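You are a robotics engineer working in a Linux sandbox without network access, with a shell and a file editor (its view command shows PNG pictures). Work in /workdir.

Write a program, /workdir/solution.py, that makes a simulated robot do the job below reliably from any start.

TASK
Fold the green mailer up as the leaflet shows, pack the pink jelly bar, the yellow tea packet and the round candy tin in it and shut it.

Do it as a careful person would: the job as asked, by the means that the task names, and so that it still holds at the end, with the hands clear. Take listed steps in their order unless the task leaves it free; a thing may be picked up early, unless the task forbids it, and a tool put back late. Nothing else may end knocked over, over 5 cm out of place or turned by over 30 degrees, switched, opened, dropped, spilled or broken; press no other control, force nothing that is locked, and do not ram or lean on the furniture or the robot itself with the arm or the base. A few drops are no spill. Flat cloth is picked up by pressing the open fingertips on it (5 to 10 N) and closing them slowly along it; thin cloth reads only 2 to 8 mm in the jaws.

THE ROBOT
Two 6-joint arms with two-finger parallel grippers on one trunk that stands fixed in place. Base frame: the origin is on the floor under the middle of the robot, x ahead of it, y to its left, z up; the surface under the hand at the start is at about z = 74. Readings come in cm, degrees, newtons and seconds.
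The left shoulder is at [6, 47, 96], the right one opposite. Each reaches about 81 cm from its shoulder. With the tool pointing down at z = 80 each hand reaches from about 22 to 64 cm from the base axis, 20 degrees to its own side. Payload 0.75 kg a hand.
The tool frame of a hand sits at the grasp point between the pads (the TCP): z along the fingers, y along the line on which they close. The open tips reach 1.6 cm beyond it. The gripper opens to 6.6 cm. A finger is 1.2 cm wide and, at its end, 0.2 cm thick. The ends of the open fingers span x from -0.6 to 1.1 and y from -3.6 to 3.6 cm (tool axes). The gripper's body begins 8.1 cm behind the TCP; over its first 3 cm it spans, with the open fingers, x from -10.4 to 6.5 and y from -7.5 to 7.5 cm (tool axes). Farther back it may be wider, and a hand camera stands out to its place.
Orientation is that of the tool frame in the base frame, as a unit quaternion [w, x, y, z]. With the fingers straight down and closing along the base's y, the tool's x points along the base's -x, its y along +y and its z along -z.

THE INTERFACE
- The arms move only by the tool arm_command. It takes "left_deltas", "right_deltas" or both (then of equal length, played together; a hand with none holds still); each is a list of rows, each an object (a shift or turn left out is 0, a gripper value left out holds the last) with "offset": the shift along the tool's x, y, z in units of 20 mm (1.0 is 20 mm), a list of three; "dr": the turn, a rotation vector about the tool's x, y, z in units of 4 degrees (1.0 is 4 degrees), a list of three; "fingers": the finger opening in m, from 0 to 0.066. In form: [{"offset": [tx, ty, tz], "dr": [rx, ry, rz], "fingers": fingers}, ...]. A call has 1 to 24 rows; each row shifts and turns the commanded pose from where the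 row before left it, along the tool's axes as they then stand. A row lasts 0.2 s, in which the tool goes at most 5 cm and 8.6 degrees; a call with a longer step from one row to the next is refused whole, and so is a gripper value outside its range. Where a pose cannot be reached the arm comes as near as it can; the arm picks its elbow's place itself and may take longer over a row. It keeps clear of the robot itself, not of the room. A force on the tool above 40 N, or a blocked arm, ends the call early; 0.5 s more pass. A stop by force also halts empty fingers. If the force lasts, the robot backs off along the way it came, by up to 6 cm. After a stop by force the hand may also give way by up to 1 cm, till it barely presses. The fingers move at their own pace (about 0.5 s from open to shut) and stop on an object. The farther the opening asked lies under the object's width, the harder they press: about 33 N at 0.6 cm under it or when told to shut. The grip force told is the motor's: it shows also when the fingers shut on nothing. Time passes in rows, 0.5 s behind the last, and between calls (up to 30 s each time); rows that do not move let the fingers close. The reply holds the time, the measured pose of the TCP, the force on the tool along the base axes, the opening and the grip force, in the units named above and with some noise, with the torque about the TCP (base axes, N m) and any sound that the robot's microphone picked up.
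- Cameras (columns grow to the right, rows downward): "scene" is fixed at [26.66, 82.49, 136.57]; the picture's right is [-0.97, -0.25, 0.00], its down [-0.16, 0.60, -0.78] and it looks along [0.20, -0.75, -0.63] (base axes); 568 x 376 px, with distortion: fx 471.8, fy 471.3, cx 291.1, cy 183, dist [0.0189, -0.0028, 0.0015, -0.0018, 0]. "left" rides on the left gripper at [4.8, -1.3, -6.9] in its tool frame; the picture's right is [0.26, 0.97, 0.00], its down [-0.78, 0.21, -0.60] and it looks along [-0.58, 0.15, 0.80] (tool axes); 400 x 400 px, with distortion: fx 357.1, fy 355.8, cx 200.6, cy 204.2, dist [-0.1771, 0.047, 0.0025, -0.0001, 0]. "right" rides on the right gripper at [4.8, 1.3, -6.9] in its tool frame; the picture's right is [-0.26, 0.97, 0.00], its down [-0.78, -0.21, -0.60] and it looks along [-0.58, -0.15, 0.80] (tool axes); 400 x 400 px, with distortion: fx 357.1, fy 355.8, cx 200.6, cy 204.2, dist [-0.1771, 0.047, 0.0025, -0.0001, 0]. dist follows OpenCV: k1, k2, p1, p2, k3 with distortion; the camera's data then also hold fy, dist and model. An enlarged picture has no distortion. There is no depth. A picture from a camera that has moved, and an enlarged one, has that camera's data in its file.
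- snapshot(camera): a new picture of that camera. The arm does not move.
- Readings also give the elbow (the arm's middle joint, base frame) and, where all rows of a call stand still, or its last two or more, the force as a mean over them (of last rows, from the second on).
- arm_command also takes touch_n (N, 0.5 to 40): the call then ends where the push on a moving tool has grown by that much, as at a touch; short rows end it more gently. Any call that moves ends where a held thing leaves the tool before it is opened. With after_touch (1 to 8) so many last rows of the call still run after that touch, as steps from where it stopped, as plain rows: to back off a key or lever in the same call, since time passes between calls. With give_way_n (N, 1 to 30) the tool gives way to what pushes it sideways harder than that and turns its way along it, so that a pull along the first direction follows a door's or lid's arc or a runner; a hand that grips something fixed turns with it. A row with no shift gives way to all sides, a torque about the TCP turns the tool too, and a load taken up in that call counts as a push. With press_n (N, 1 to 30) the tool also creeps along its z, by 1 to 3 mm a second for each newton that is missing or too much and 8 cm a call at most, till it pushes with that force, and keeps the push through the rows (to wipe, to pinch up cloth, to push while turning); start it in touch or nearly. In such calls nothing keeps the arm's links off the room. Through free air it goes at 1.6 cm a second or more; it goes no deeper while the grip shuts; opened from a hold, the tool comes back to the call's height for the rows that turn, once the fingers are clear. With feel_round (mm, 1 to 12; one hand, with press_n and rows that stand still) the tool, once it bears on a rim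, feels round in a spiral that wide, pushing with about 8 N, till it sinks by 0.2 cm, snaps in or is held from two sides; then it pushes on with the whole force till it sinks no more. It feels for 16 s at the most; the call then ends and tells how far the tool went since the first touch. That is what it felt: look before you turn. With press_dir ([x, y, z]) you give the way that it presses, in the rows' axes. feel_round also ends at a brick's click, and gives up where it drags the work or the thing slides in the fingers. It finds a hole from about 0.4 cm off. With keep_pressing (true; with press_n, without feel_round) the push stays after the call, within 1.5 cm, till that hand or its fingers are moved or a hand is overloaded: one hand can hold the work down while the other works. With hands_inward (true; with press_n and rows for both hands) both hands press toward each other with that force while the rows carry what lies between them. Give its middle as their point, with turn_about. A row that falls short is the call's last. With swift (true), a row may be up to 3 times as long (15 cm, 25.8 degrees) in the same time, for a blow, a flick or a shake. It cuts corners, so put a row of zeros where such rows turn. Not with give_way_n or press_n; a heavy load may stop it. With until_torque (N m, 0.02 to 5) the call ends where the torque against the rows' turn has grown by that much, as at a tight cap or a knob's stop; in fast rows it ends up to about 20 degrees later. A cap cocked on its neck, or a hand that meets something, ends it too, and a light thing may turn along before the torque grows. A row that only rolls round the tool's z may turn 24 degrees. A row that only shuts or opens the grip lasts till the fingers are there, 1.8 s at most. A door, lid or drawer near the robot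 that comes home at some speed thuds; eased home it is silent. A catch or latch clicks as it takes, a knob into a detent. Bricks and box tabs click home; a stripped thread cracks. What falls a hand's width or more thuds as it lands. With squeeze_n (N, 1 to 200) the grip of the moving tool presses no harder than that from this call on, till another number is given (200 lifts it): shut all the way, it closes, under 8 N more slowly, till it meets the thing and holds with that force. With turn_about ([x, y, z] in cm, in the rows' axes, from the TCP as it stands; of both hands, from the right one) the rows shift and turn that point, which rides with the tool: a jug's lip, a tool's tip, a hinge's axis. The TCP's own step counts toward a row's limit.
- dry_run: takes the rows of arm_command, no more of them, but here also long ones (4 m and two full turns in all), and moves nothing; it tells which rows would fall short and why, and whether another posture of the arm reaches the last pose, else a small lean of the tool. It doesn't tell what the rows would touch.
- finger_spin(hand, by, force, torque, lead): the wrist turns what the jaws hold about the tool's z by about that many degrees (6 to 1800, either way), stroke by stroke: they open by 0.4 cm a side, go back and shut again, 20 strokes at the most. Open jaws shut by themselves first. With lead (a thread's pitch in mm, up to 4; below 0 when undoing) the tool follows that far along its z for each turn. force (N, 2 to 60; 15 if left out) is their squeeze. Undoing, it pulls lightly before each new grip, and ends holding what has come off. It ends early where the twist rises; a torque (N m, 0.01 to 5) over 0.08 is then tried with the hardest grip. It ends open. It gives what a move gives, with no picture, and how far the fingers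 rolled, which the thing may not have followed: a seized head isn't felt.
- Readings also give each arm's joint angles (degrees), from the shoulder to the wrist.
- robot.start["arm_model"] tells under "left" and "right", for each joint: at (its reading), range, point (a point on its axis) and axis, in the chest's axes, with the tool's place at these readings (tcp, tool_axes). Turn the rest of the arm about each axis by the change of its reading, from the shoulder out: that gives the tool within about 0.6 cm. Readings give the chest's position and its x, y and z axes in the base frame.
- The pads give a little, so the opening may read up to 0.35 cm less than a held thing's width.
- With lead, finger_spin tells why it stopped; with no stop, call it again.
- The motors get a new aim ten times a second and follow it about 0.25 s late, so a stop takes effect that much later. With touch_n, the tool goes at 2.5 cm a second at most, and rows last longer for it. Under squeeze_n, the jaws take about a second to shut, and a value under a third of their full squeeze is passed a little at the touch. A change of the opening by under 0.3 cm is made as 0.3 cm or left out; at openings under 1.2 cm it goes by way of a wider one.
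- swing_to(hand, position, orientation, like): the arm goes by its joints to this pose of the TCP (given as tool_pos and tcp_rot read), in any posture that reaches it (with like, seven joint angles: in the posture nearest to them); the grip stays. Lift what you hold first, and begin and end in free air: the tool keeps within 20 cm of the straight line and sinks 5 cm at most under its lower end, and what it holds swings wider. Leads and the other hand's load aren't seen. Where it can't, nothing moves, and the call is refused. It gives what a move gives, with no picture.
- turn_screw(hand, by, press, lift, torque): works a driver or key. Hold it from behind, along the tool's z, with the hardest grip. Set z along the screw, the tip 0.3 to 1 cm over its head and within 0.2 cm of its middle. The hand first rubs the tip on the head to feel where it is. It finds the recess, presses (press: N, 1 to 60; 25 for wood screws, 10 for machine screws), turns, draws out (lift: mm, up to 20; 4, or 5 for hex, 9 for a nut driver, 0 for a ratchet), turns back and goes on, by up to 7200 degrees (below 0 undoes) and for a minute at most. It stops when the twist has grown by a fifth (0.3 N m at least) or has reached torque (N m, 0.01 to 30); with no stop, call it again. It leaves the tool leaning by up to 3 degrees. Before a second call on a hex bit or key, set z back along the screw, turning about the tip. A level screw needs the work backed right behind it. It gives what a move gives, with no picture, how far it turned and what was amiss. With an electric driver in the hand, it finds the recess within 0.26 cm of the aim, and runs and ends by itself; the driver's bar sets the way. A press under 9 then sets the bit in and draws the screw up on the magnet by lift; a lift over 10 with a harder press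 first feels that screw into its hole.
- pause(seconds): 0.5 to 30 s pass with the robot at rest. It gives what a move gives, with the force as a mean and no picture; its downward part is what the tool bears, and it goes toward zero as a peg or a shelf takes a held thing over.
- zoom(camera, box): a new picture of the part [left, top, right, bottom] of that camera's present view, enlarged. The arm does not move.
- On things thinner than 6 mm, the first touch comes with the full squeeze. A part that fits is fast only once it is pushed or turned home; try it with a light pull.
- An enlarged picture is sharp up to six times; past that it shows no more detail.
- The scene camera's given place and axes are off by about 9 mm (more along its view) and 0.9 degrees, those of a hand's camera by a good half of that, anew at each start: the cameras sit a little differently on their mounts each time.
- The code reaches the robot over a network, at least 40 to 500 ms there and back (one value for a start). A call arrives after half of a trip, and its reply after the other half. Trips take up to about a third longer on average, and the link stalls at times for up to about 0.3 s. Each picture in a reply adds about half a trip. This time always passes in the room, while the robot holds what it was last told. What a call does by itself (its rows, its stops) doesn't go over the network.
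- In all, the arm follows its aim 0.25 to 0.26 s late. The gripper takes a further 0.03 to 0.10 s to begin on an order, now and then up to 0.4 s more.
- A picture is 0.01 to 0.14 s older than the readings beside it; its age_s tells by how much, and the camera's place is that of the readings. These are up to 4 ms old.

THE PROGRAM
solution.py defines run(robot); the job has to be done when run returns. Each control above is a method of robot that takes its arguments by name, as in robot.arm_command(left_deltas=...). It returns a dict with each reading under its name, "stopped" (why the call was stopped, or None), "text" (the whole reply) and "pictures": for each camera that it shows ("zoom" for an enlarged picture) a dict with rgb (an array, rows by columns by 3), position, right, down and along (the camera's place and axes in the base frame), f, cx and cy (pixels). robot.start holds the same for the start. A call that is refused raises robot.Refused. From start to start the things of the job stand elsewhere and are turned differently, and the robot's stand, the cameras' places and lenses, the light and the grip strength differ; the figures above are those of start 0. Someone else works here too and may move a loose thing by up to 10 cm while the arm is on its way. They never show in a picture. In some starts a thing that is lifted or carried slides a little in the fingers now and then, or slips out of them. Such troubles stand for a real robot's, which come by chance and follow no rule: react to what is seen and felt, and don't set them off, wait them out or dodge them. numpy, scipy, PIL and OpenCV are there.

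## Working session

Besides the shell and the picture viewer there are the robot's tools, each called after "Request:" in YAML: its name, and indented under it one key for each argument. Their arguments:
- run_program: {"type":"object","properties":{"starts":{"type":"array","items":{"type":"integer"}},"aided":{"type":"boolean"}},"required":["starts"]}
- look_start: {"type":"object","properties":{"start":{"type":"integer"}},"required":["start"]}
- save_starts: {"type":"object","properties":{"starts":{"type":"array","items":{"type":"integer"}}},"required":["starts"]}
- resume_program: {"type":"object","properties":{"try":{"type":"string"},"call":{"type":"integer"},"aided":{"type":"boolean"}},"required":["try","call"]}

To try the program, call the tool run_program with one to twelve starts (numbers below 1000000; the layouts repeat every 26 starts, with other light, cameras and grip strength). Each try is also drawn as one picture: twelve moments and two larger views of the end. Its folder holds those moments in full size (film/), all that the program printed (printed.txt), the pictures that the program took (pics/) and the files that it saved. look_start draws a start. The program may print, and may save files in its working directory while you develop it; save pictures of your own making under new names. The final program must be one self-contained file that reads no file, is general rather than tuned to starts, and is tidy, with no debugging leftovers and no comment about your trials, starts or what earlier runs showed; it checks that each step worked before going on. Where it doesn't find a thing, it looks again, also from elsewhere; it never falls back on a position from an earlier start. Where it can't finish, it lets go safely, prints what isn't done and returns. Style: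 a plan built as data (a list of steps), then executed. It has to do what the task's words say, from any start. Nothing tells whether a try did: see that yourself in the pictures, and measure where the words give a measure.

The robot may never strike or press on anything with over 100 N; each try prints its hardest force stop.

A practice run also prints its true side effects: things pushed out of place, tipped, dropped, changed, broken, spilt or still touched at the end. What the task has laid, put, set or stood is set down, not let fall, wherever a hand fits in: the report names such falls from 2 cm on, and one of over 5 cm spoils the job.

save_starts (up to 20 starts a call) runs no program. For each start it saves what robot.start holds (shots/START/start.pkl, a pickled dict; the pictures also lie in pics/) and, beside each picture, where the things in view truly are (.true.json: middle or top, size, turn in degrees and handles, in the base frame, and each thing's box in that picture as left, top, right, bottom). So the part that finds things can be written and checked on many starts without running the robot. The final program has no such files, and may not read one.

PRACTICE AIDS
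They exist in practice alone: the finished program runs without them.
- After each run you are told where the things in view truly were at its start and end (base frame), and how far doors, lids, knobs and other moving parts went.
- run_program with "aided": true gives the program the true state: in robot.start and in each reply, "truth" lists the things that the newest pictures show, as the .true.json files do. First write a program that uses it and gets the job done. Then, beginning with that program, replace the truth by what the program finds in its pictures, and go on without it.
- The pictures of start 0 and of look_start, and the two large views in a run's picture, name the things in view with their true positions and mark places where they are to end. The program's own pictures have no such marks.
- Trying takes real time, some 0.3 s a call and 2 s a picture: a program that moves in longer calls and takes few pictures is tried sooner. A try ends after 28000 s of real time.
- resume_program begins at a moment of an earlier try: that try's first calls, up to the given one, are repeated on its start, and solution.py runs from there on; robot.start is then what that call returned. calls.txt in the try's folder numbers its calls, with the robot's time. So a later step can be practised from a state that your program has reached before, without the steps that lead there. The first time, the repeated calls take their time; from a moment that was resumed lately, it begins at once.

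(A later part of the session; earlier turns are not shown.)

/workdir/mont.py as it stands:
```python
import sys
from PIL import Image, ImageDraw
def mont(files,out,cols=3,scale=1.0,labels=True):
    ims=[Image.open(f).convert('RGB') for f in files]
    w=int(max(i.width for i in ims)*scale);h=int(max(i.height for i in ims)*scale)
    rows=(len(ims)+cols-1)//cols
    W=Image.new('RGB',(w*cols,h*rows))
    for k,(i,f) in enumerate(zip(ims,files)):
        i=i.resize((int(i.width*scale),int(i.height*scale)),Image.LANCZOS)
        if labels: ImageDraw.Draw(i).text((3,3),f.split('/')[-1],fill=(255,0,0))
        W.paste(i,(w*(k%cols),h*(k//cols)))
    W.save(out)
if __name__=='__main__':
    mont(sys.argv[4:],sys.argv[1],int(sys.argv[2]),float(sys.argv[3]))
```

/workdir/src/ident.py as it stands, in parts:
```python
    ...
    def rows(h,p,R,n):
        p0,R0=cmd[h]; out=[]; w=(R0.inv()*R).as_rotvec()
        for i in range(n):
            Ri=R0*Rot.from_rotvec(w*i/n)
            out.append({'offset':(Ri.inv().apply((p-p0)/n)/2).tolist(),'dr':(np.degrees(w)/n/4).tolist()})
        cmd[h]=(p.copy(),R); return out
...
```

```bash
cd /workdir; ls runs/005_start0 runs/005_start0/pics | head -40; python3 mont.py v/a.png 2 1.4 runs/005_start0/pics/*zoom*.png; python3 mont.py v/b.png 4 1 runs/005_start0/pics/00[1-9]_left.png
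cat > src/kin0.py <<'E'
import numpy as np
from scipy.spatial.transform import Rotation as Rot
def rx(a): c,s=np.cos(a),np.sin(a); return np.array([[1,0,0],[0,c,-s],[0,s,c]])
def ry(a): c,s=np.cos(a),np.sin(a); return np.array([[c,0,s],[0,1,0],[-s,0,c]])
def rz(a): c,s=np.cos(a),np.sin(a); return np.array([[c,-s,0],[s,c,0],[0,0,1]])
E
python3 - <<'E'
import pickle, numpy as np
from scipy.spatial.transform import Rotation as Rot
np.set_printoptions(precision=2,suppress=True,linewidth=160)
log=pickle.load(open('/workdir/runs/005_start0/log.pkl','rb'))
am=log[0][1]['arm_model']
J=[0,1,3,4,5,6]
def fk(h,q):
    m=am[h]; R=np.eye(3); t=np.zeros(3); ax=[];pt=[]
    for j,qq in zip(J,q):
        a=np.array(m['axis'][j]); a/=np.linalg.norm(a); p=np.array(m['point'][j])
        ax.append(R@a); pt.append(R@p+t)
        Rj=Rot.from_rotvec(a*np.radians(qq-m['at'][j])).as_matrix()
        t=t+R@(p-Rj@p); R=R@Rj
    p=R@np.array(m['tcp'])+t
    Jm=np.array([np.r_[np.cross(a,p-b),a] for a,b in zip(ax,pt)]).T
    return p+np.array([0,0,96]), R@np.array(m['tool_axes']).T, Jm
def ik(h,p,R,q):
    q=q.copy()
    for i in range(20):
        p0,R0,Jm=fk(h,q); e=np.r_[p-p0,Rot.from_matrix(R@R0.T).as_rotvec()]
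        q+=np.degrees(np.linalg.solve(Jm,e))
    return q
for h in ['left','right']:
    prev=None
    for tag,r,cmd in log[1:32]:
        if h not in cmd: continue
        q=np.array(r[h+'_joint angles'])[J]
        p,R,Jm=fk(h,q)
        qc=ik(h,cmd[h][0],Rot.from_quat(cmd[h][1]).as_matrix(),q)
        tau=Jm.T@np.r_[np.array(r[h+'_force'])/100,np.array(r[h+'_wrist_torque'])]
        print(h[0],tag,'fkerr',p-r[h+'_tool_pos'],'dq',q-prev if prev is not None else None,'err',qc-q,'tau',tau)
        prev=q
E
```

```text
runs/005_start0:
calls.txt
film
film.png
log.pkl
pics
printed.txt
solution.py

runs/005_start0/pics:
000_left.json
000_left.png
000_right.json
000_right.png
000_scene.json
000_scene.png
074_zoom.json
074_zoom.png
075_left.json
075_left.png
079_zoom.json
079_zoom.png
080_left.json
080_left.png
084_zoom.json
084_zoom.png
085_left.json
085_left.png
089_zoom.json
089_zoom.png
090_left.json
090_left.png
l swing fkerr [0.04 0.02 0.01] dq None err [ 0.27 -0.11  0.19 -0.07 -0.44  0.42] tau [-0.6  -1.92 -2.02 -0.25 -0.19 -0.05]
l swing fkerr [-0.    0.03 -0.05] dq [ 0.1  0.1  0.2  0.  -0.2  0.1] err [ 0.17 -0.21 -0.01 -0.07 -0.24  0.32] tau [-0.21 -2.12 -2.   -0.01 -0.07  0.01]
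l far fkerr [0.03 0.01 0.03] dq [ -1.6  14.9 -10.3   8.5   5.  -67.1] err [ 0.2  -0.03 -0.94  0.19  0.45 -0.51] tau [ 0.09  1.43  5.21 -0.26  2.8   0.09]
l near fkerr [-0.01 -0.01 -0.02] dq [ 0.6  0.2  0.9  0.1 -0.9 -0.3] err [ 0.19 -1.03  0.3   0.38 -0.55 -0.21] tau [-0.73 -2.07 -3.5  -0.15 -1.24 -0.05]
l near fkerr [-0.03 -0.02 -0.  ] dq [-1.   0.4 -0.8  0.3 -0.2 -0.9] err [-0.11 -0.3  -0.73  0.31 -0.1  -0.25] tau [ 0.56  1.28  4.93 -0.23  2.93  0.  ]
l near fkerr [-0.01  0.01  0.01] dq [ 2.9 -0.4  0.  -4.   1.3  8.3] err [ 0.24 -2.19 -0.07 -0.06  0.45  0.46] tau [-0.48 -0.11 -4.7   0.05 -3.73 -0.01]
l near fkerr [0.   0.05 0.02] dq [ -9.1  -0.1  -1.3   6.6  -0.3 -13.2] err [-0.26 -0.4  -0.62  0.57 -0.16 -0.61] tau [ 1.16  1.27  5.02 -0.1   2.94  0.  ]
l far fkerr [ 0.    0.   -0.01] dq [ 12.8 -14.1  25.8  -4.6 -34.1  29.5] err [ 0.31 -2.04  0.36 -0.32 -0.69  0.25] tau [-0.55 -0.16 -4.4   0.07 -2.28  0.02]
l near fkerr [ 0.02  0.03 -0.02] dq [ 0.1 -0.6  0.2 -0.3 -0.5  0.5] err [ 0.02 -1.89 -0.25  0.21 -0.2  -0.01] tau [-0.84  1.18 -2.3  -0.09 -1.39  0.05]
l near fkerr [ 0.04  0.01 -0.01] dq [ 1.6 -1.   1.3 -4.1  0.1  6.2] err [ 0.33 -1.94  0.08 -0.38  0.21  0.26] tau [-0.59  0.86 -3.14 -0.05 -2.38  0.07]
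l near fkerr [-0.03 -0.03  0.02] dq [-1.8  1.9  0.1  9.2 -4.7 -8.4] err [-0.34 -0.04 -0.23  0.58 -0.32 -0.72] tau [ 0.39 -1.38 -0.16  0.06  0.54 -0.03]
l near fkerr [0.02 0.01 0.  ] dq [ 5.3 -4.4  7.1 -8.  -0.4  9.7] err [ 0.35 -1.83  0.27 -0.31 -0.21  0.3 ] tau [-0.55  0.13 -3.8  -0.07 -2.12  0.01]
l far fkerr [-0.03 -0.05  0.01] dq [-22.3  17.6 -35.9   9.1  44.5  10.7] err [-0.15  0.02 -0.95  0.21  0.3   0.27] tau [ 0.83  0.91  4.73 -0.32  2.79 -0.05]
l near fkerr [-0.01  0.04  0.01] dq [-0.3  0.2 -0.8  0.2  1.1  0.7] err [-0.2  -0.21 -0.81  0.36  0.32  0.17] tau [ 0.78  1.13  4.61 -0.4   2.55 -0.08]
l near fkerr [-0.03 -0.04 -0.03] dq [-0.7  0.1  0.3  1.4 -1.4 -3. ] err [-0.21 -0.42  0.42  0.27 -0.64 -0.55] tau [ 0.29 -2.03 -1.41  0.26  0.16  0.01]
l near fkerr [ 0.02 -0.01 -0.03] dq [ 1.4 -4.9 10.3 -0.7 -9.6  1.8] err [ 0.26 -2.34  0.45  0.06 -0.62  0.2 ] tau [-1.18 -0.03 -4.74  0.1  -3.01 -0.01]
l near fkerr [ 0.01 -0.04  0.03] dq [-1.  -1.5 -0.8 -3.6  9.9  5. ] err [-0.16 -1.84 -0.89 -0.14  0.54  0.31] tau [ 0.24  2.67  1.1  -0.01 -0.99  0.02]
l far fkerr [ 0.01 -0.02  0.01] dq [ 14.9 -22.9  24.1 -10.1 -19.8 -39.8] err [ 0.05 -1.73  0.42  0.04 -0.64 -0.59] tau [-0.48 -0.22 -4.3  -0.11 -2.27  0.08]
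l near fkerr [ 0.   -0.03 -0.02] dq [-0.3 -0.6  0.7  1.2  0.  -2.5] err [-0.16 -1.66  0.32 -0.06 -0.11  0.13] tau [ 0.37 -0.2  -4.06  0.14 -2.82 -0.03]
l near fkerr [ 0.   -0.03 -0.01] dq [-0.1 -0.1  0.5 -2.  -1.7  1.2] err [-0.03 -1.36  0.3  -0.48 -0.7   0.31] tau [ 0.13 -0.29 -3.47  0.05 -1.71 -0.02]
l near fkerr [-0.02 -0.02 -0.03] dq [-3.9  2.9 -3.4  8.1  4.9 -6.9] err [-0.42  0.13 -0.76  0.47  0.15 -0.75] tau [ 0.7   1.01  4.53 -0.03  2.09  0.01]
l near fkerr [ 0.01 -0.01 -0.01] dq [  7.6  -2.8   8.  -11.5 -14.3  18.4] err [ 0.35 -1.53  0.3  -0.66 -0.65  0.61] tau [-0.45  0.12 -3.81 -0.2  -2.07  0.04]
l far fkerr [ 0.01  0.02 -0.03] dq [-15.7   3.5  -4.   22.9 -13.8 -31. ] err [-0.29 -0.01 -0.67  1.06 -0.59 -1.06] tau [ 1.04  0.36  3.67 -0.11  2.33 -0.06]
l near fkerr [-0.01 -0.01  0.01] dq [-0.6  0.3 -0.1  0.9 -0.1 -1.6] err [-0.19 -0.03 -0.56  0.33  0.11 -0.4 ] tau [ 0.6   0.33  2.98 -0.19  1.42 -0.06]
l near fkerr [ 0.02 -0.03 -0.02] dq [-0.1  0.1 -0.1  2.3  0.7 -3. ] err [-0.15 -1.17 -0.27  0.33 -0.4  -0.3 ] tau [ 0.59  1.36  1.1  -0.02  0.2  -0.04]
l near fkerr [ 0.    0.01 -0.01] dq [-1.4  1.3  0.   5.4  0.1 -1.9] err [-0.3  -0.07 -0.27  0.59 -0.32 -0.56] tau [ 0.58 -1.11  0.55 -0.05  0.75 -0.09]
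l near fkerr [ 0.01 -0.03 -0.02] dq [  5.9  -5.7   6.   -6.3 -10.4   9. ] err [ 0.41 -1.72  0.25 -1.22 -0.62  1.49] tau [-1.02  0.12 -4.11  0.16 -1.92  0.07]
l far fkerr [ 0.02 -0.04 -0.02] dq [-14.7  16.1 -20.3   5.4  51.   27.8] err [-0.3   0.14 -0.86  0.34  0.39  0.21] tau [ 1.3   0.93  4.36 -0.69  2.04 -0.11]
l near fkerr [0.   0.04 0.  ] dq [-0.1  0.2 -0.2 -0.4  0.   1.2] err [ 0.2  -0.19 -0.52  0.16 -0.56  0.1 ] tau [ 0.79  0.55  3.33 -0.47  2.29 -0.05]
l near fkerr [-0.02  0.02 -0.03] dq [ 1.1  0.1 -0.1  0.  -0.1  1.3] err [ 0.24 -0.58 -0.65  0.09  0.16  0.26] tau [ 0.34  0.83  2.85 -0.72  1.04 -0.03]
l near fkerr [-0.01 -0.04  0.03] dq [-0.8 -0.6  2.6  0.  -3.5 -0.2] err [-0.47 -1.94  0.48  0.39 -0.54 -0.6 ] tau [-0.56  0.49 -4.21  0.76 -2.68  0.06]
r swing fkerr [-0.    0.02 -0.01] dq None err [-0.22 -2.11  0.1  -0.06 -0.14 -0.28] tau [ 0.32 -0.3  -4.61  0.32 -2.86  0.09]
r far fkerr [0.03 0.   0.01] dq [-20.1  -2.7  10.2  29.1  -2.  -24.3] err [-0.14 -1.51 -0.13  0.12  0.31 -0.18] tau [-0.87  0.52 -3.28  0.34 -2.41 -0.  ]
r near fkerr [-0.03  0.02 -0.01] dq [ 0.   0.   0.1  0.7 -0.1 -0.7] err [-0.06 -1.3  -0.26  0.25 -0.13 -0.36] tau [-0.31  0.23 -1.93  0.25 -1.18 -0.03]
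r near fkerr [ 0.   -0.02 -0.  ] dq [-0.2 -0.3  1.3  0.1  0.  -0.6] err [-0.1  -1.88 -0.09  0.13  0.17 -0.13] tau [-0.99  0.25 -3.79  0.44 -2.51 -0.  ]
r near fkerr [0.   0.01 0.03] dq [ 0.2  4.8 -9.9 -2.1  8.1  0.5] err [ 0.18 -0.09 -0.77 -0.05  0.2   0.2 ] tau [ 0.61  0.39  3.71 -0.62  2.1  -0.02]
r near fkerr [-0.04  0.04 -0.04] dq [  2.2 -11.6  16.9   4.4 -15.1   0.7] err [ 0.14 -1.96  0.31  0.33 -0.43 -0.12] tau [-1.33  0.34 -3.24  0.08 -2.12 -0.1 ]
r far fkerr [-0.02 -0.01  0.02] dq [  8.2  -2.6   4.1 -26.2   1.6 -52. ] err [ 0.29 -1.78  0.07 -0.29 -0.2  -0.34] tau [-0.61  0.01 -3.54 -0.02 -2.03  0.07]
r near fkerr [-0.    0.02 -0.02] dq [ 1.2 -0.2 -0.2 -0.5  0.   1.4] err [ 0.23 -1.1  -0.5  -0.21 -0.06  0.31] tau [-0.33  1.69  2.6  -0.34  0.67 -0.02]
r near fkerr [ 0.02  0.   -0.01] dq [ 0.9  0.  -0.4 -0.2  0.1 -0.6] err [ 0.16 -0.17 -0.55 -0.23  0.16 -0.  ] tau [ 0.16  0.71  3.56 -0.2   1.65 -0.02]
r near fkerr [-0.03 -0.02 -0.01] dq [-1.  -2.5  1.3 -3.8  1.4  0.5] err [-0.31 -1.57 -0.07  0.03  0.4  -0.24] tau [ 0.3   0.04 -3.65  0.24 -2.63 -0.02]
r near fkerr [ 0.   -0.03 -0.02] dq [ -6.6   0.2  -4.7   7.3   6.4 -12.8] err [-0.15  0.01 -0.9   0.16  0.48 -0.26] tau [ 0.54  0.62  3.76 -0.12  1.81 -0.02]
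r far fkerr [ 0.01 -0.   -0.01] dq [14.7  9.7 -9.3 11.8 -4.3 42.7] err [ 0.15 -0.18 -0.83  0.22  0.16  0.19] tau [ 0.31  0.96  4.05 -0.7   2.45 -0.06]
r near fkerr [-0.02  0.02 -0.02] dq [-1.1  0.1 -0.2  0.4  0.7 -1.1] err [-0.08 -0.85 -0.55 -0.03  0.5  -0.07] tau [ 0.39  0.52  0.82 -0.04  0.05  0.  ]
r near fkerr [-0.   -0.04 -0.04] dq [ 0.8  0.4 -1.1 -1.5  0.1  1.8] err [ 0.18 -0.11 -0.74 -0.13  0.04  0.16] tau [ 0.09  0.79  4.11 -0.58  2.26  0.02]
r near fkerr [0.06 0.02 0.01] dq [-1.4 -0.9  4.8  5.6 -4.1 -6.2] err [-0.18 -1.82  0.05  0.31 -0.01 -0.38] tau [-0.3   0.12 -3.73  0.58 -2.15  0.01]
r near fkerr [ 0.02 -0.01 -0.02] dq [  2.8   5.1 -10.   -6.5   8.2  17.5] err [ 0.27  0.09 -1.16 -0.03  0.68  0.42] tau [ 0.28  0.65  3.77 -0.41  2.03  0.03]
r far fkerr [0.06 0.01 0.03] dq [ -9.1  -2.2  11.1  -3.4 -18.1  18.2] err [-0.12 -1.85  0.12 -0.17 -0.21 -0.04] tau [-0.01  0.82 -3.28  0.4  -2.09  0.01]
r near fkerr [ 0.01  0.01 -0.02] dq [ 0.  -0.7  0.7 -0.5 -0.3  1.5] err [ 0.2  -1.88  0.   -0.52 -0.19  0.2 ] tau [-0.82 -0.02 -4.15  0.18 -2.38  0.05]
r near fkerr [0.08 0.   0.06] dq [-0.4 -0.1 -3.2 -0.8  3.7  0.2] err [-0.09 -0.82 -1.04 -0.25  0.75 -0.18] tau [1.08 1.83 2.69 0.28 0.81 0.09]
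r near fkerr [-0.01 -0.02 -0.  ] dq [ 0.7 -1.9  4.5  1.2  0.7 -2.1] err [ 0.15 -1.86  0.05  0.21  0.22 -0.68] tau [-0.81  0.34 -3.79  0.02 -2.61 -0.01]
r near fkerr [0.01 0.03 0.02] dq [ -1.2   4.7  -2.2 -11.9  -8.4  18.5] err [-0.1  -0.04 -0.72 -0.34 -0.26  0.27] tau [ 0.44  0.43  3.71  0.08  2.35 -0.02]
r far fkerr [ 0.03 -0.04 -0.02] dq [  6.5  -9.6  -2.9  14.4   9.3 -37.9] err [ 0.3  -2.   -0.57  0.19  0.08 -0.47] tau [-0.32  2.68  1.96 -0.54 -0.14 -0.05]
r near fkerr [-0.01 -0.   -0.02] dq [ 0.2 -1.  -0.6 -1.   1.3  1.3] err [ 0.09 -1.82 -0.48  0.18 -0.12 -0.38] tau [-0.96  2.37  0.75 -0.42 -0.38  0.04]
r near fkerr [ 0.01 -0.01  0.02] dq [ 3.4 -0.2 -1.3 -2.2 -1.2  4.5] err [ 0.33 -0.55 -0.46 -0.08 -0.52  0.07] tau [-0.18  1.08  2.89 -0.39  1.64 -0.02]
r near fkerr [-0.   -0.03 -0.  ] dq [ 0.   1.  -0.3 -4.8  3.5  3.7] err [-0.12 -0.2  -0.52  0.2  -0.02  0.05] tau [0.75 1.   4.25 0.06 2.19 0.01]
r near fkerr [ 0.01 -0.01  0.05] dq [-6.3 -0.5 -0.1  6.3 -0.1 -6. ] err [-0.26 -1.97 -0.01  0.52 -0.03 -0.56] tau [ 0.15  1.35 -1.43  0.15 -1.7  -0.02]
r far fkerr [ 0.03 -0.04  0.  ] dq [ 6.4 -0.2  3.5 -3.9  1.1 26.1] err [ 0.3  -0.03 -0.16  0.01  0.18  0.33] tau [-0.55 -1.47 -1.53 -0.04 -0.22 -0.  ]
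r near fkerr [-0.02  0.01 -0.01] dq [0.  0.4 0.  0.1 0.7 0. ] err [ 0.01 -0.18 -0.36 -0.27  0.17  0.04] tau [ 0.14 -0.79  0.5   0.11  0.45  0.03]
r near fkerr [ 0.01  0.02 -0.02] dq [ 0.9  0.   1.3 -0.9 -2.6  0.1] err [ 0.22 -1.35  0.09 -0.08 -0.16  0.27] tau [-0.49 -0.42 -3.36  0.21 -1.76  0.03]
r near fkerr [-0.01 -0.02 -0.03] dq [-1.2 -3.8  5.1  4.4 -0.7 -1.9] err [-0.3  -1.86  0.01  0.45  0.03 -0.66] tau [-0.09 -0.   -3.94  0.39 -2.29 -0.02]Traceback (most recent call last):
  File "/workdir/mont.py", line 14, in <module>
    mont(sys.argv[4:],sys.argv[1],int(sys.argv[2]),float(sys.argv[3]))
    ~~~~^^^^^^^^^^^^^^^^^^^^^^^^^^^^^^^^^^^^^^^^^^^^^^^^^^^^^^^^^^^^^^
  File "/workdir/mont.py", line 4, in mont
    ims=[Image.open(f).convert('RGB') for f in files]
         ~~~~~~~~~~^^^
    fp = builtins.open(filename, "rb")
FileNotFoundError: [Errno 2] No such file or directory: 'runs/005_start0/pics/00[1-9]_left.png'
```

View /workdir/v/a.png

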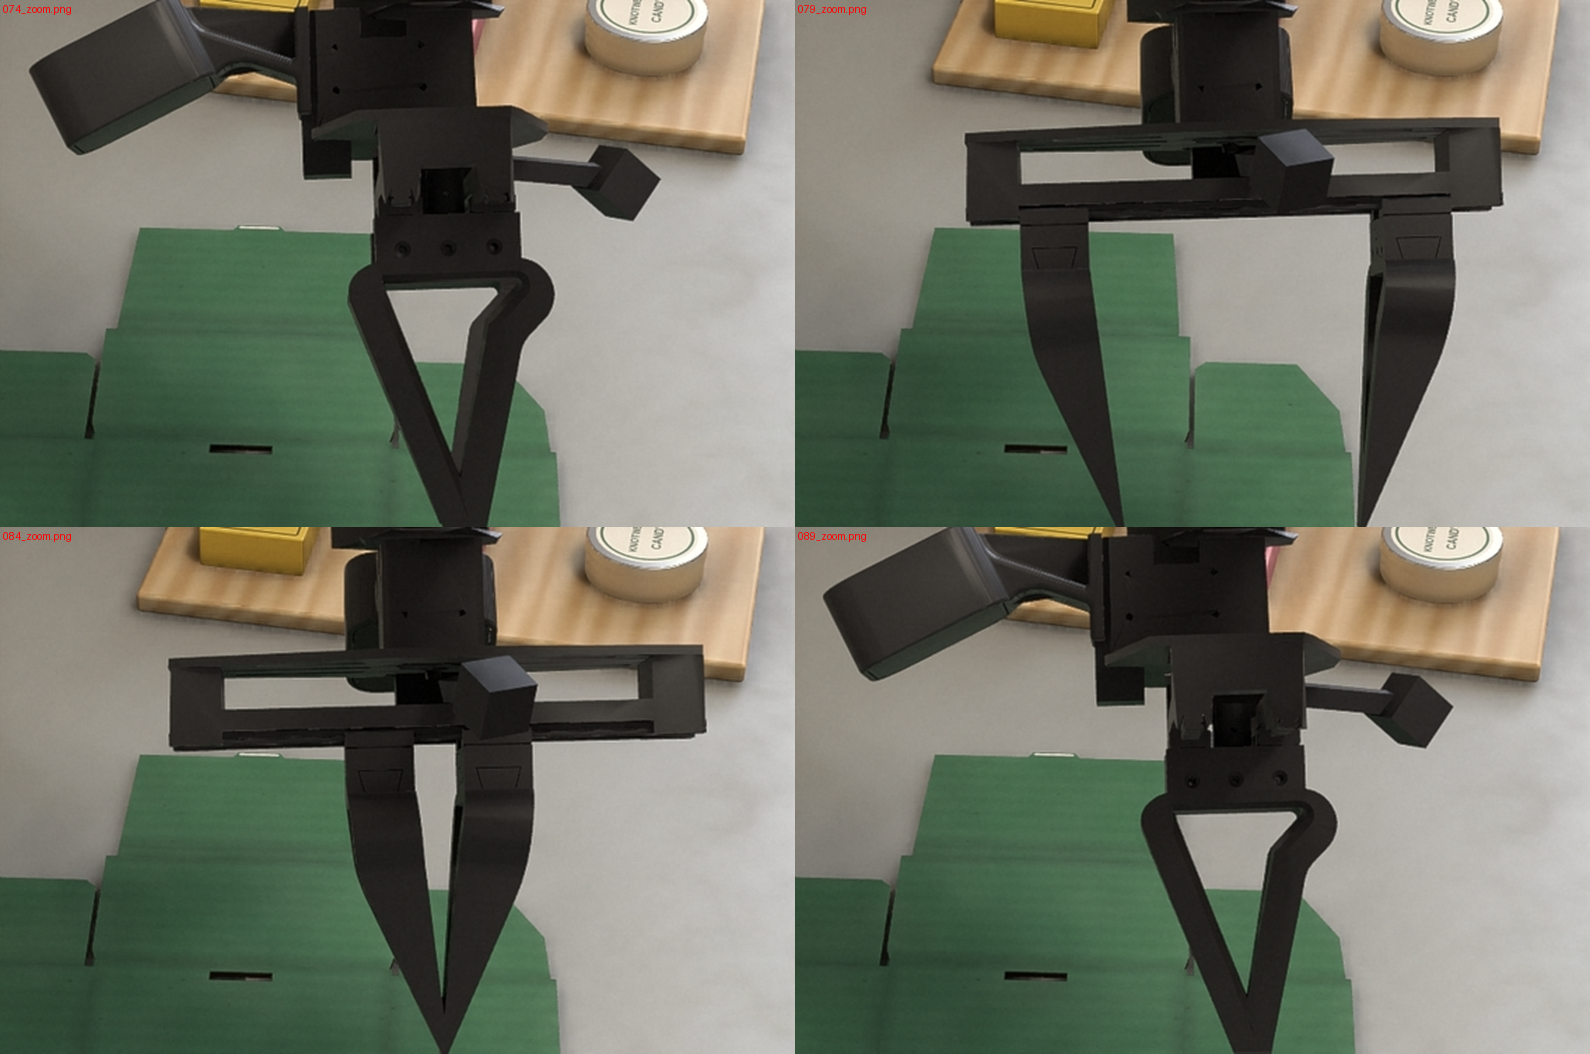

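View /workdir/v/b.png

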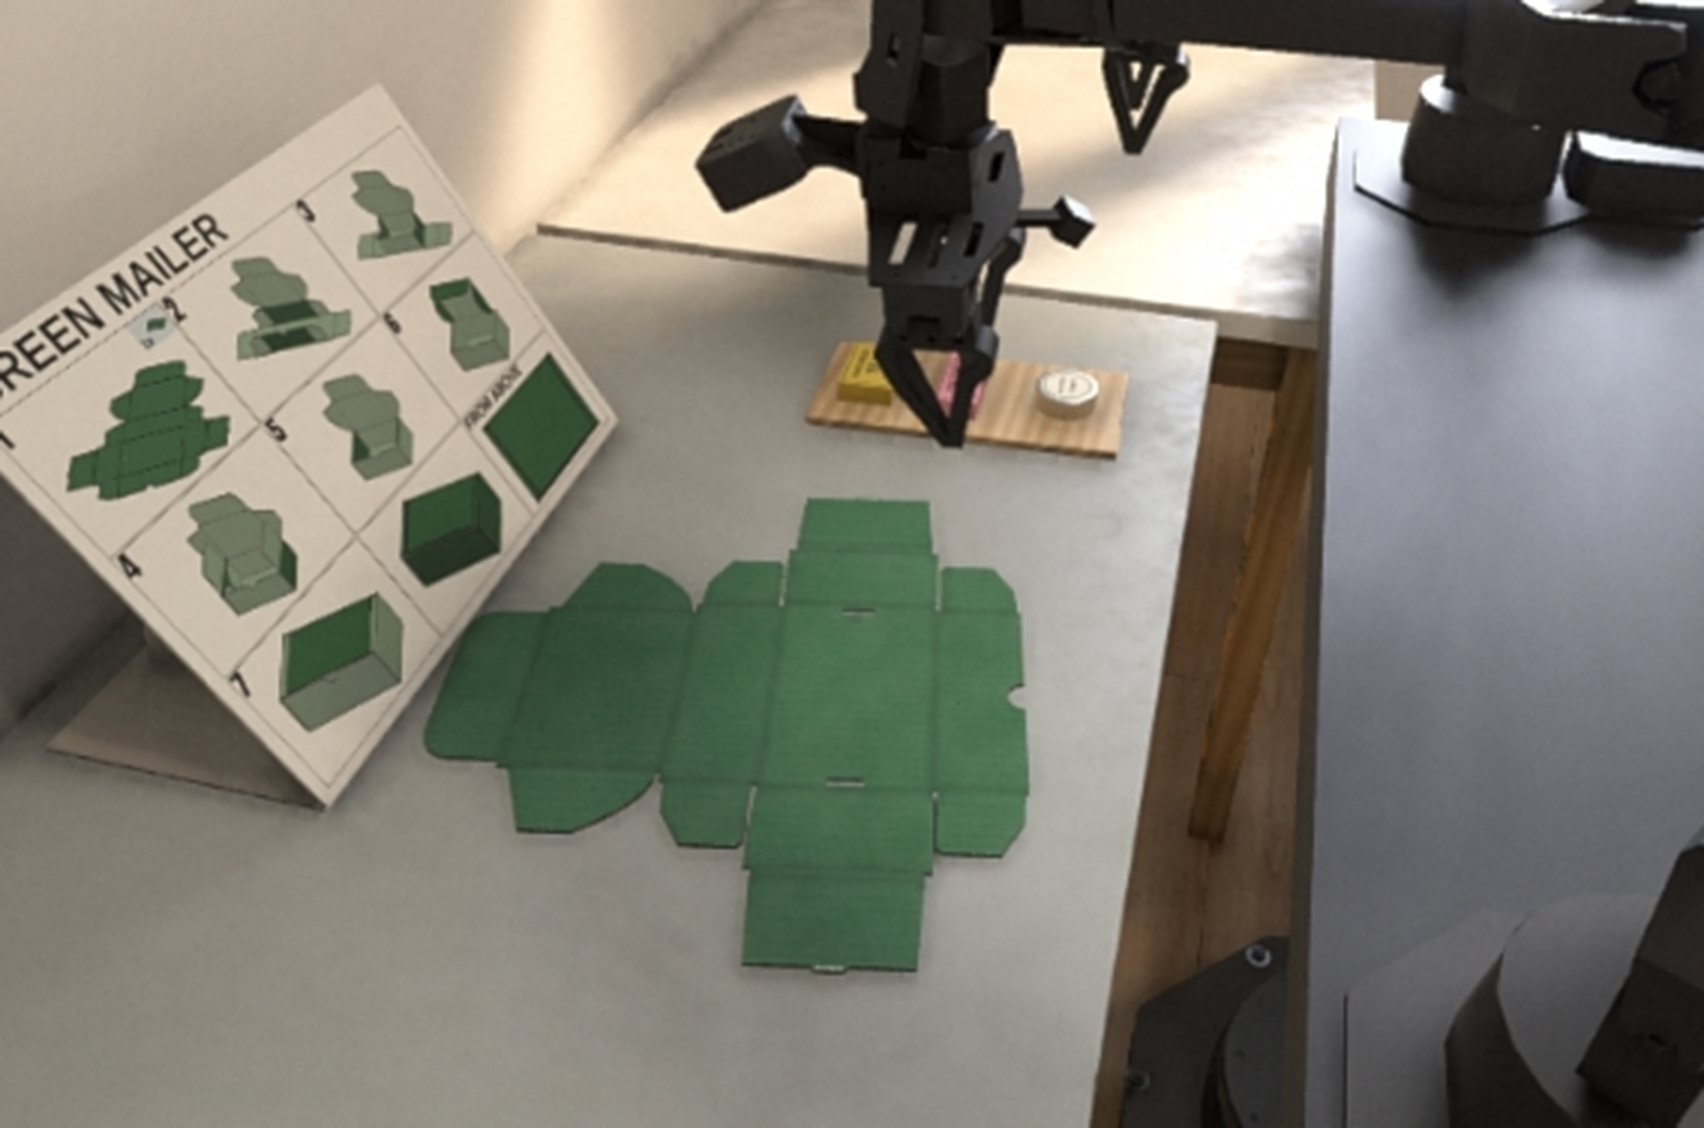

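```bash
cd /workdir; cat > rect.py <<'E'
import json, numpy as np, cv2
from PIL import Image, ImageDraw
def load(p):
    c=json.load(open(p[:-4]+'.json')); c['rgb']=np.array(Image.open(p).convert('RGB'))
    for k in('position','right','down','along'): c[k]=np.array(c[k])
    return c
def proj(c,P):
    d=P-c['position']; z=d@c['along']; x=d@c['right']/z; y=d@c['down']/z
    if 'dist' in c:
        k1,k2,p1,p2,k3=c['dist']; r2=x*x+y*y; g=1+k1*r2+k2*r2*r2
        x,y=x*g+2*p1*x*y+p2*(r2+2*x*x), y*g+p1*(r2+2*y*y)+2*p2*x*y
    return np.stack([c['cx']+c['f']*x,c['cy']+c.get('fy',c['f'])*y],-1)
def rect(c,o,a,xr,yr,s,z=74.3):
    X,Y=np.meshgrid(np.arange(xr[0],xr[1],1/s),np.arange(yr[1],yr[0],-1/s))
    P=np.stack([o[0]+np.cos(a)*X-np.sin(a)*Y,o[1]+np.sin(a)*X+np.cos(a)*Y,X*0+z],-1)
    uv=proj(c,P).astype(np.float32)
    return cv2.remap(c['rgb'],uv[...,0],uv[...,1],cv2.INTER_CUBIC)
def grid(im,xr,yr,s):
    I=Image.fromarray(im); d=ImageDraw.Draw(I)
    for x in range(int(np.ceil(xr[0])),int(xr[1])+1):
        d.text(((x-xr[0])*s,2),str(x),fill=(255,255,0))
        for y in range(int(np.ceil(yr[0])),int(yr[1])+1):
            u,v=(x-xr[0])*s,(yr[1]-y)*s; d.rectangle([u-1,v-1,u,v],fill=(255,0,0))
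    for y in range(int(np.ceil(yr[0])),int(yr[1])+1): d.text((2,(yr[1]-y)*s),str(y),fill=(255,255,0))
    return I
E
python3 - <<'E'
import sys; sys.path.insert(0,'/workdir')
from rect import *
ims=[load(f'/workdir/runs/003_start0/pics/00{i}_zoom.png') for i in (6,7,8)]
xr=(-13,28);yr=(-23,23);s=26
out=None
for c in ims:
    r=rect(c,[44.8,21.1],np.radians(12.4),xr,yr,s)
    if out is None: out=r
    else:
        m=cv2.erode((r.sum(-1)>0).astype(np.uint8),np.ones((9,9)))>0; out[m]=r[m]
grid(np.clip(out*1.4,0,255).astype(np.uint8),xr,yr,s).save('/workdir/v/a.png')
E
```

```text
(no output)
```

View /workdir/v/a.png

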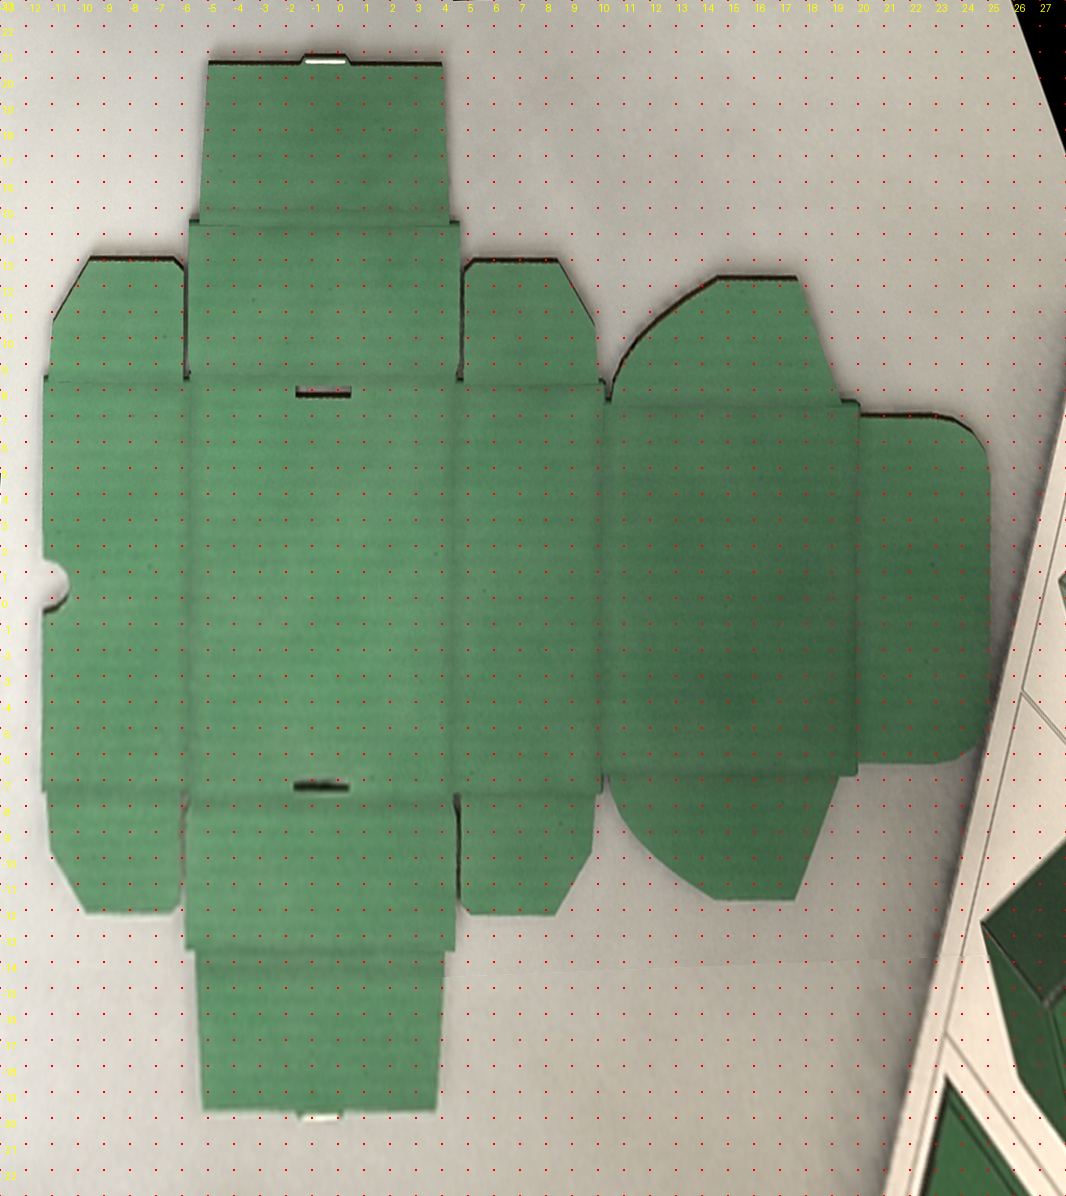

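```bash
cd /workdir; python3 - <<'E'
import pickle, numpy as np
np.set_printoptions(precision=2,suppress=True,linewidth=160)
for s in range(0,26,3):
    d=pickle.load(open(f'/workdir/shots/{s}/start.pkl','rb'))
    P=np.array(d['arm_model']['left']['point']);T=np.array(d['arm_model']['left']['tcp'])
    a=P[3]-P[1]
    print(s,d['chest position'],P[1],np.linalg.norm(a).round(2),(np.degrees(np.arctan2(np.hypot(*a[:2]),a[2]))-d['arm_model']['left']['at'][1]).round(2),np.linalg.norm(P[5]-P[3]).round(2),np.linalg.norm(T-P[5]).round(2),d['left_tool_pos'],d['right_tool_pos'],d['pictures']['left']['f'],d['pictures']['left']['dist'],d['pictures']['scene']['rgb'].shape,d['pictures']['scene']['f'])
E
cat > src/arm.py <<'E'
import numpy as np
import cv2
from scipy.spatial.transform import Rotation

HANDS = ("left", "right")
TABLE_Z = 74.0
UP = np.array([0.0, 0.0, 1.0])


def unit(v):
    v = np.asarray(v, float)
    return v / np.linalg.norm(v)


def rot(vector):
    return cv2.Rodrigues(np.asarray(vector, float))[0]


def rotvec(matrix):
    return Rotation.from_matrix(matrix).as_rotvec()


def rx(a):
    c, s = np.cos(a), np.sin(a)
    return np.array([[1, 0, 0], [0, c, -s], [0, s, c]])


def ry(a):
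    c, s = np.cos(a), np.sin(a)
    return np.array([[c, 0, s], [0, 1, 0], [-s, 0, c]])


def rz(a):
    c, s = np.cos(a), np.sin(a)
    return np.array([[c, -s, 0], [s, c, 0], [0, 0, 1]])


def frame(R=np.eye(3), p=(0, 0, 0)):
    T = np.eye(4)
    T[:3, :3], T[:3, 3] = R, p
    return T


def inverse(T):
    return frame(T[:3, :3].T, -T[:3, :3].T @ T[:3, 3])


def apply(T, points):
    return np.asarray(points, float) @ T[:3, :3].T + T[:3, 3]


def blend(A, B, t):
    turn = rotvec(A[:3, :3].T @ B[:3, :3])
    return frame(A[:3, :3] @ rot(turn * t), A[:3, 3] + (B[:3, 3] - A[:3, 3]) * t)


def gap(A, B):
    """Distance (cm) and angle (degrees) between two poses."""
    cosine = (np.trace(A[:3, :3].T @ B[:3, :3]) - 1) / 2
    return np.linalg.norm(A[:3, 3] - B[:3, 3]), np.degrees(np.arccos(np.clip(cosine, -1, 1)))


class Kinematics:
    """One arm's joints (radians), in the sense of the right arm; the left arm is its mirror image."""

    FLANGE = ry(np.pi / 2)

    def __init__(self, hand, start):
        model = start["arm_model"][hand]
        points = np.array(model["point"])
        self.sense = np.array([-1, 1, 1, -1, 1, -1] if hand == "left" else [1] * 6)
        self.shoulder = points[1] + np.round(start["chest position"], 1)
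        upper = points[3] - points[1]
        self.upper = np.linalg.norm(upper)
        self.kink = np.arctan2(np.hypot(*upper[:2]), upper[2]) - np.radians(model["at"][1])
        self.fore = np.linalg.norm(points[5] - points[3])
        self.wrist = np.linalg.norm(np.array(model["tcp"]) - points[5])
        self.limits = np.radians(np.delete(model["range"], 2, axis=0))

    def joints(self, reading):
        return np.radians(np.delete(reading, 2)) * self.sense

    def links(self, q):
        """The elbow, the wrist's centre and the tool's pose."""
        base = rz(q[0])
        elbow = self.shoulder + base @ ry(q[1] + self.kink) @ UP * self.upper
        fore = base @ ry(q[1] + q[2] - np.pi / 2)
        wrist = elbow + fore[:, 0] * self.fore
        hand = fore @ rx(q[3]) @ ry(q[4]) @ rx(q[5])
        return elbow, wrist, frame(hand @ self.FLANGE, wrist + hand[:, 0] * self.wrist)

    def pose(self, q):
        return self.links(q)[2]

    def solve(self, T):
        """The joints for a pose of the tool (elbow up, wrist bent down), or None out of reach."""
        w = T[:3, 3] - T[:3, 2] * self.wrist - self.shoulder
        reach = np.linalg.norm(w)
        if not 15 < reach < self.upper + self.fore - 0.05:
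            return None
        inner = np.arccos((self.upper ** 2 + reach ** 2 - self.fore ** 2) / (2 * self.upper * reach))
        bend = np.arccos((reach ** 2 - self.upper ** 2 - self.fore ** 2) / (2 * self.upper * self.fore))
        q0 = np.arctan2(w[1], w[0])
        q1 = np.arctan2(np.hypot(w[0], w[1]), w[2]) - inner - self.kink
        q2 = bend + self.kink
        M = (rz(q0) @ ry(q1 + q2 - np.pi / 2)).T @ T[:3, :3] @ self.FLANGE.T
        return np.array([q0, q1, q2, np.arctan2(M[1, 0], -M[2, 0]), np.arccos(np.clip(M[0, 0], -1, 1)),
                         np.arctan2(M[0, 1], M[0, 2])])
E
python3 - <<'E'
import sys,pickle; sys.path.insert(0,'/workdir/src')
from arm import *
np.set_printoptions(precision=2,suppress=True,linewidth=160)
log=pickle.load(open('/workdir/runs/005_start0/log.pkl','rb'))
for h in HANDS:
    K=Kinematics(h,log[0][1]); E=[];rows=[];prev=None
    for tag,r,cmd in log[1:]:
        q=K.joints(r[h+'_joint angles']); w=r[h+'_tcp_rot']
        T=frame(Rotation.from_quat(w[1:]+w[:1]).as_matrix(),r[h+'_tool_pos'])
        E.append(np.r_[gap(K.pose(q),T),np.degrees(K.solve(T)-q)])
        if h in cmd and prev is not None:
            qc=K.solve(frame(Rotation.from_quat(cmd[h][1]).as_matrix(),cmd[h][0]))
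            el,wr,TT=K.links(q)
            rows.append(np.r_[np.degrees(q-prev),np.degrees(qc-K.solve(T)),np.hypot(*(wr-K.shoulder)[:2]),np.hypot(*(wr-el)[:2])])
        prev=q
    print(h,np.abs(E).max(0)); rows=np.array(rows)
    for j in range(6):
        for s in(1,-1):
            m=(rows[:,j]*s>0.5)&(rows[:,j]*s<12)
            A=np.c_[np.ones(m.sum()),rows[m,12]-45,np.abs(rows[m,j])]
            c=np.linalg.lstsq(A,rows[m,6+j],rcond=None)[0]
            print(j,s,m.sum(),rows[m,6+j].mean().round(2),rows[m,6+j].std().round(2),np.round(c*[1,10,10],2),(rows[m,6+j]-A@c).std().round(2))
E
```

```text
0 [0.01, -0.01, 96.0] [ 6. 47.  0.] 30.58 11.22 30.0 19.98 [38.57, 24.34, 100.09] [33.73, -10.63, 101.53] 357.1 [-0.18  0.05  0.   -0.    0.  ] (376, 568, 3) 471.8
3 [-0.0, -0.0, 96.0] [ 6. 47.  0.] 30.58 11.24 30.0 19.97 [31.22, 16.77, 106.49] [33.94, -10.09, 102.14] 357.1 [-0.18  0.05  0.   -0.    0.  ] (376, 568, 3) 425.4
6 [0.0, -0.0, 96.0] [ 6. 47.  0.] 30.59 11.23 30.0 19.97 [35.28, 3.11, 102.31] [34.03, -32.62, 98.37] 357.1 [-0.18  0.05  0.   -0.    0.  ] (376, 568, 3) 513.3
9 [0.0, 0.0, 95.98] [ 6. 47.  0.] 30.58 11.23 30.0 19.97 [38.26, 16.84, 98.35] [33.79, -10.37, 99.0] 357.1 [-0.18  0.05  0.   -0.    0.  ] (376, 568, 3) 513.3
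12 [0.01, 0.0, 95.99] [ 6. 47.  0.] 30.59 11.23 30.0 19.97 [36.0, 21.2, 97.71] [33.38, -11.76, 100.15] 357.1 [-0.18  0.05  0.   -0.    0.  ] (376, 568, 3) 486.0
15 [0.0, 0.01, 96.0] [ 6. 47.  0.] 30.58 11.23 30.0 19.97 [28.89, 2.53, 105.46] [36.55, -36.88, 104.18] 357.1 [-0.18  0.05  0.   -0.    0.  ] (376, 568, 3) 497.2
18 [-0.0, 0.0, 96.0] [ 6. 47.  0.] 30.59 11.23 30.0 19.97 [33.77, 10.56, 97.71] [26.41, -12.0, 106.78] 357.1 [-0.18  0.05  0.   -0.    0.  ] (376, 568, 3) 513.3
21 [0.0, -0.01, 96.0] [ 6. 47.  0.] 30.58 11.23 30.0 19.97 [33.81, 10.62, 100.87] [34.86, -23.15, 103.19] 357.1 [-0.18  0.05  0.   -0.    0.  ] (376, 568, 3) 387.0
24 [0.01, -0.0, 95.98] [ 6. 47.  0.] 30.58 11.24 29.99 19.97 [35.49, 22.16, 99.6] [33.68, -10.68, 97.65] 357.1 [-0.18  0.05  0.   -0.    0.  ] (376, 568, 3) 513.3
left [0.08 0.19 0.09 0.11 0.14 0.42 0.19 0.52]
0 1 16 0.21 0.16 [ 0.07 -0.17  0.13] 0.12
0 -1 17 -0.21 0.12 [-0.15  0.08  0.04] 0.1
1 1 7 0.05 0.15 [-0.22 -0.25  0.  ] 0.1
1 -1 15 -1.76 0.28 [-2.16 -0.42 -0.2 ] 0.11
2 1 14 0.27 0.11 [ 0.29  0.01 -0.02] 0.11
2 -1 13 -0.76 0.12 [-0.76 -0.07 -0.14] 0.11
3 1 18 0.23 0.26 [-0.04 -0.38 -0.1 ] 0.21
3 -1 19 -0.34 0.26 [-0.06  0.17 -0.31] 0.23
4 1 13 0.18 0.25 [0.29 0.24 0.19] 0.17
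4 -1 13 -0.55 0.22 [-0.55  0.07  0.15] 0.21
5 1 13 0.37 0.34 [-0.08 -0.22  0.71] 0.27
5 -1 21 -0.27 0.29 [-0.11  0.07 -0.29] 0.27
right [0.08 0.21 0.12 0.12 0.16 0.17 0.21 0.31]
0 1 17 0.23 0.07 [0.2  0.01 0.1 ] 0.06
0 -1 19 -0.15 0.12 [-0.04  0.11  0.  ] 0.11
1 1 10 -0.15 0.12 [-0.18 -0.07 -0.05] 0.12
1 -1 18 -1.65 0.46 [-2.14 -0.58 -0.48] 0.38
2 1 17 -0.02 0.13 [ 0.06  0.05 -0.06] 0.13
2 -1 16 -0.69 0.2 [-0.51  0.07 -0.25] 0.19
3 1 17 0.3 0.18 [ 0.18 -0.11  0.01] 0.18
3 -1 21 -0.08 0.21 [-0.04  0.04 -0.02] 0.21
4 1 21 0.22 0.24 [ 0.26  0.03 -0.03] 0.24
4 -1 16 -0.18 0.23 [-0.08  0.13  0.08] 0.23
5 1 16 0.06 0.22 [-0.07 -0.19 -0.15] 0.2
5 -1 16 -0.46 0.29 [ 0.03  0.39 -0.27] 0.23
```

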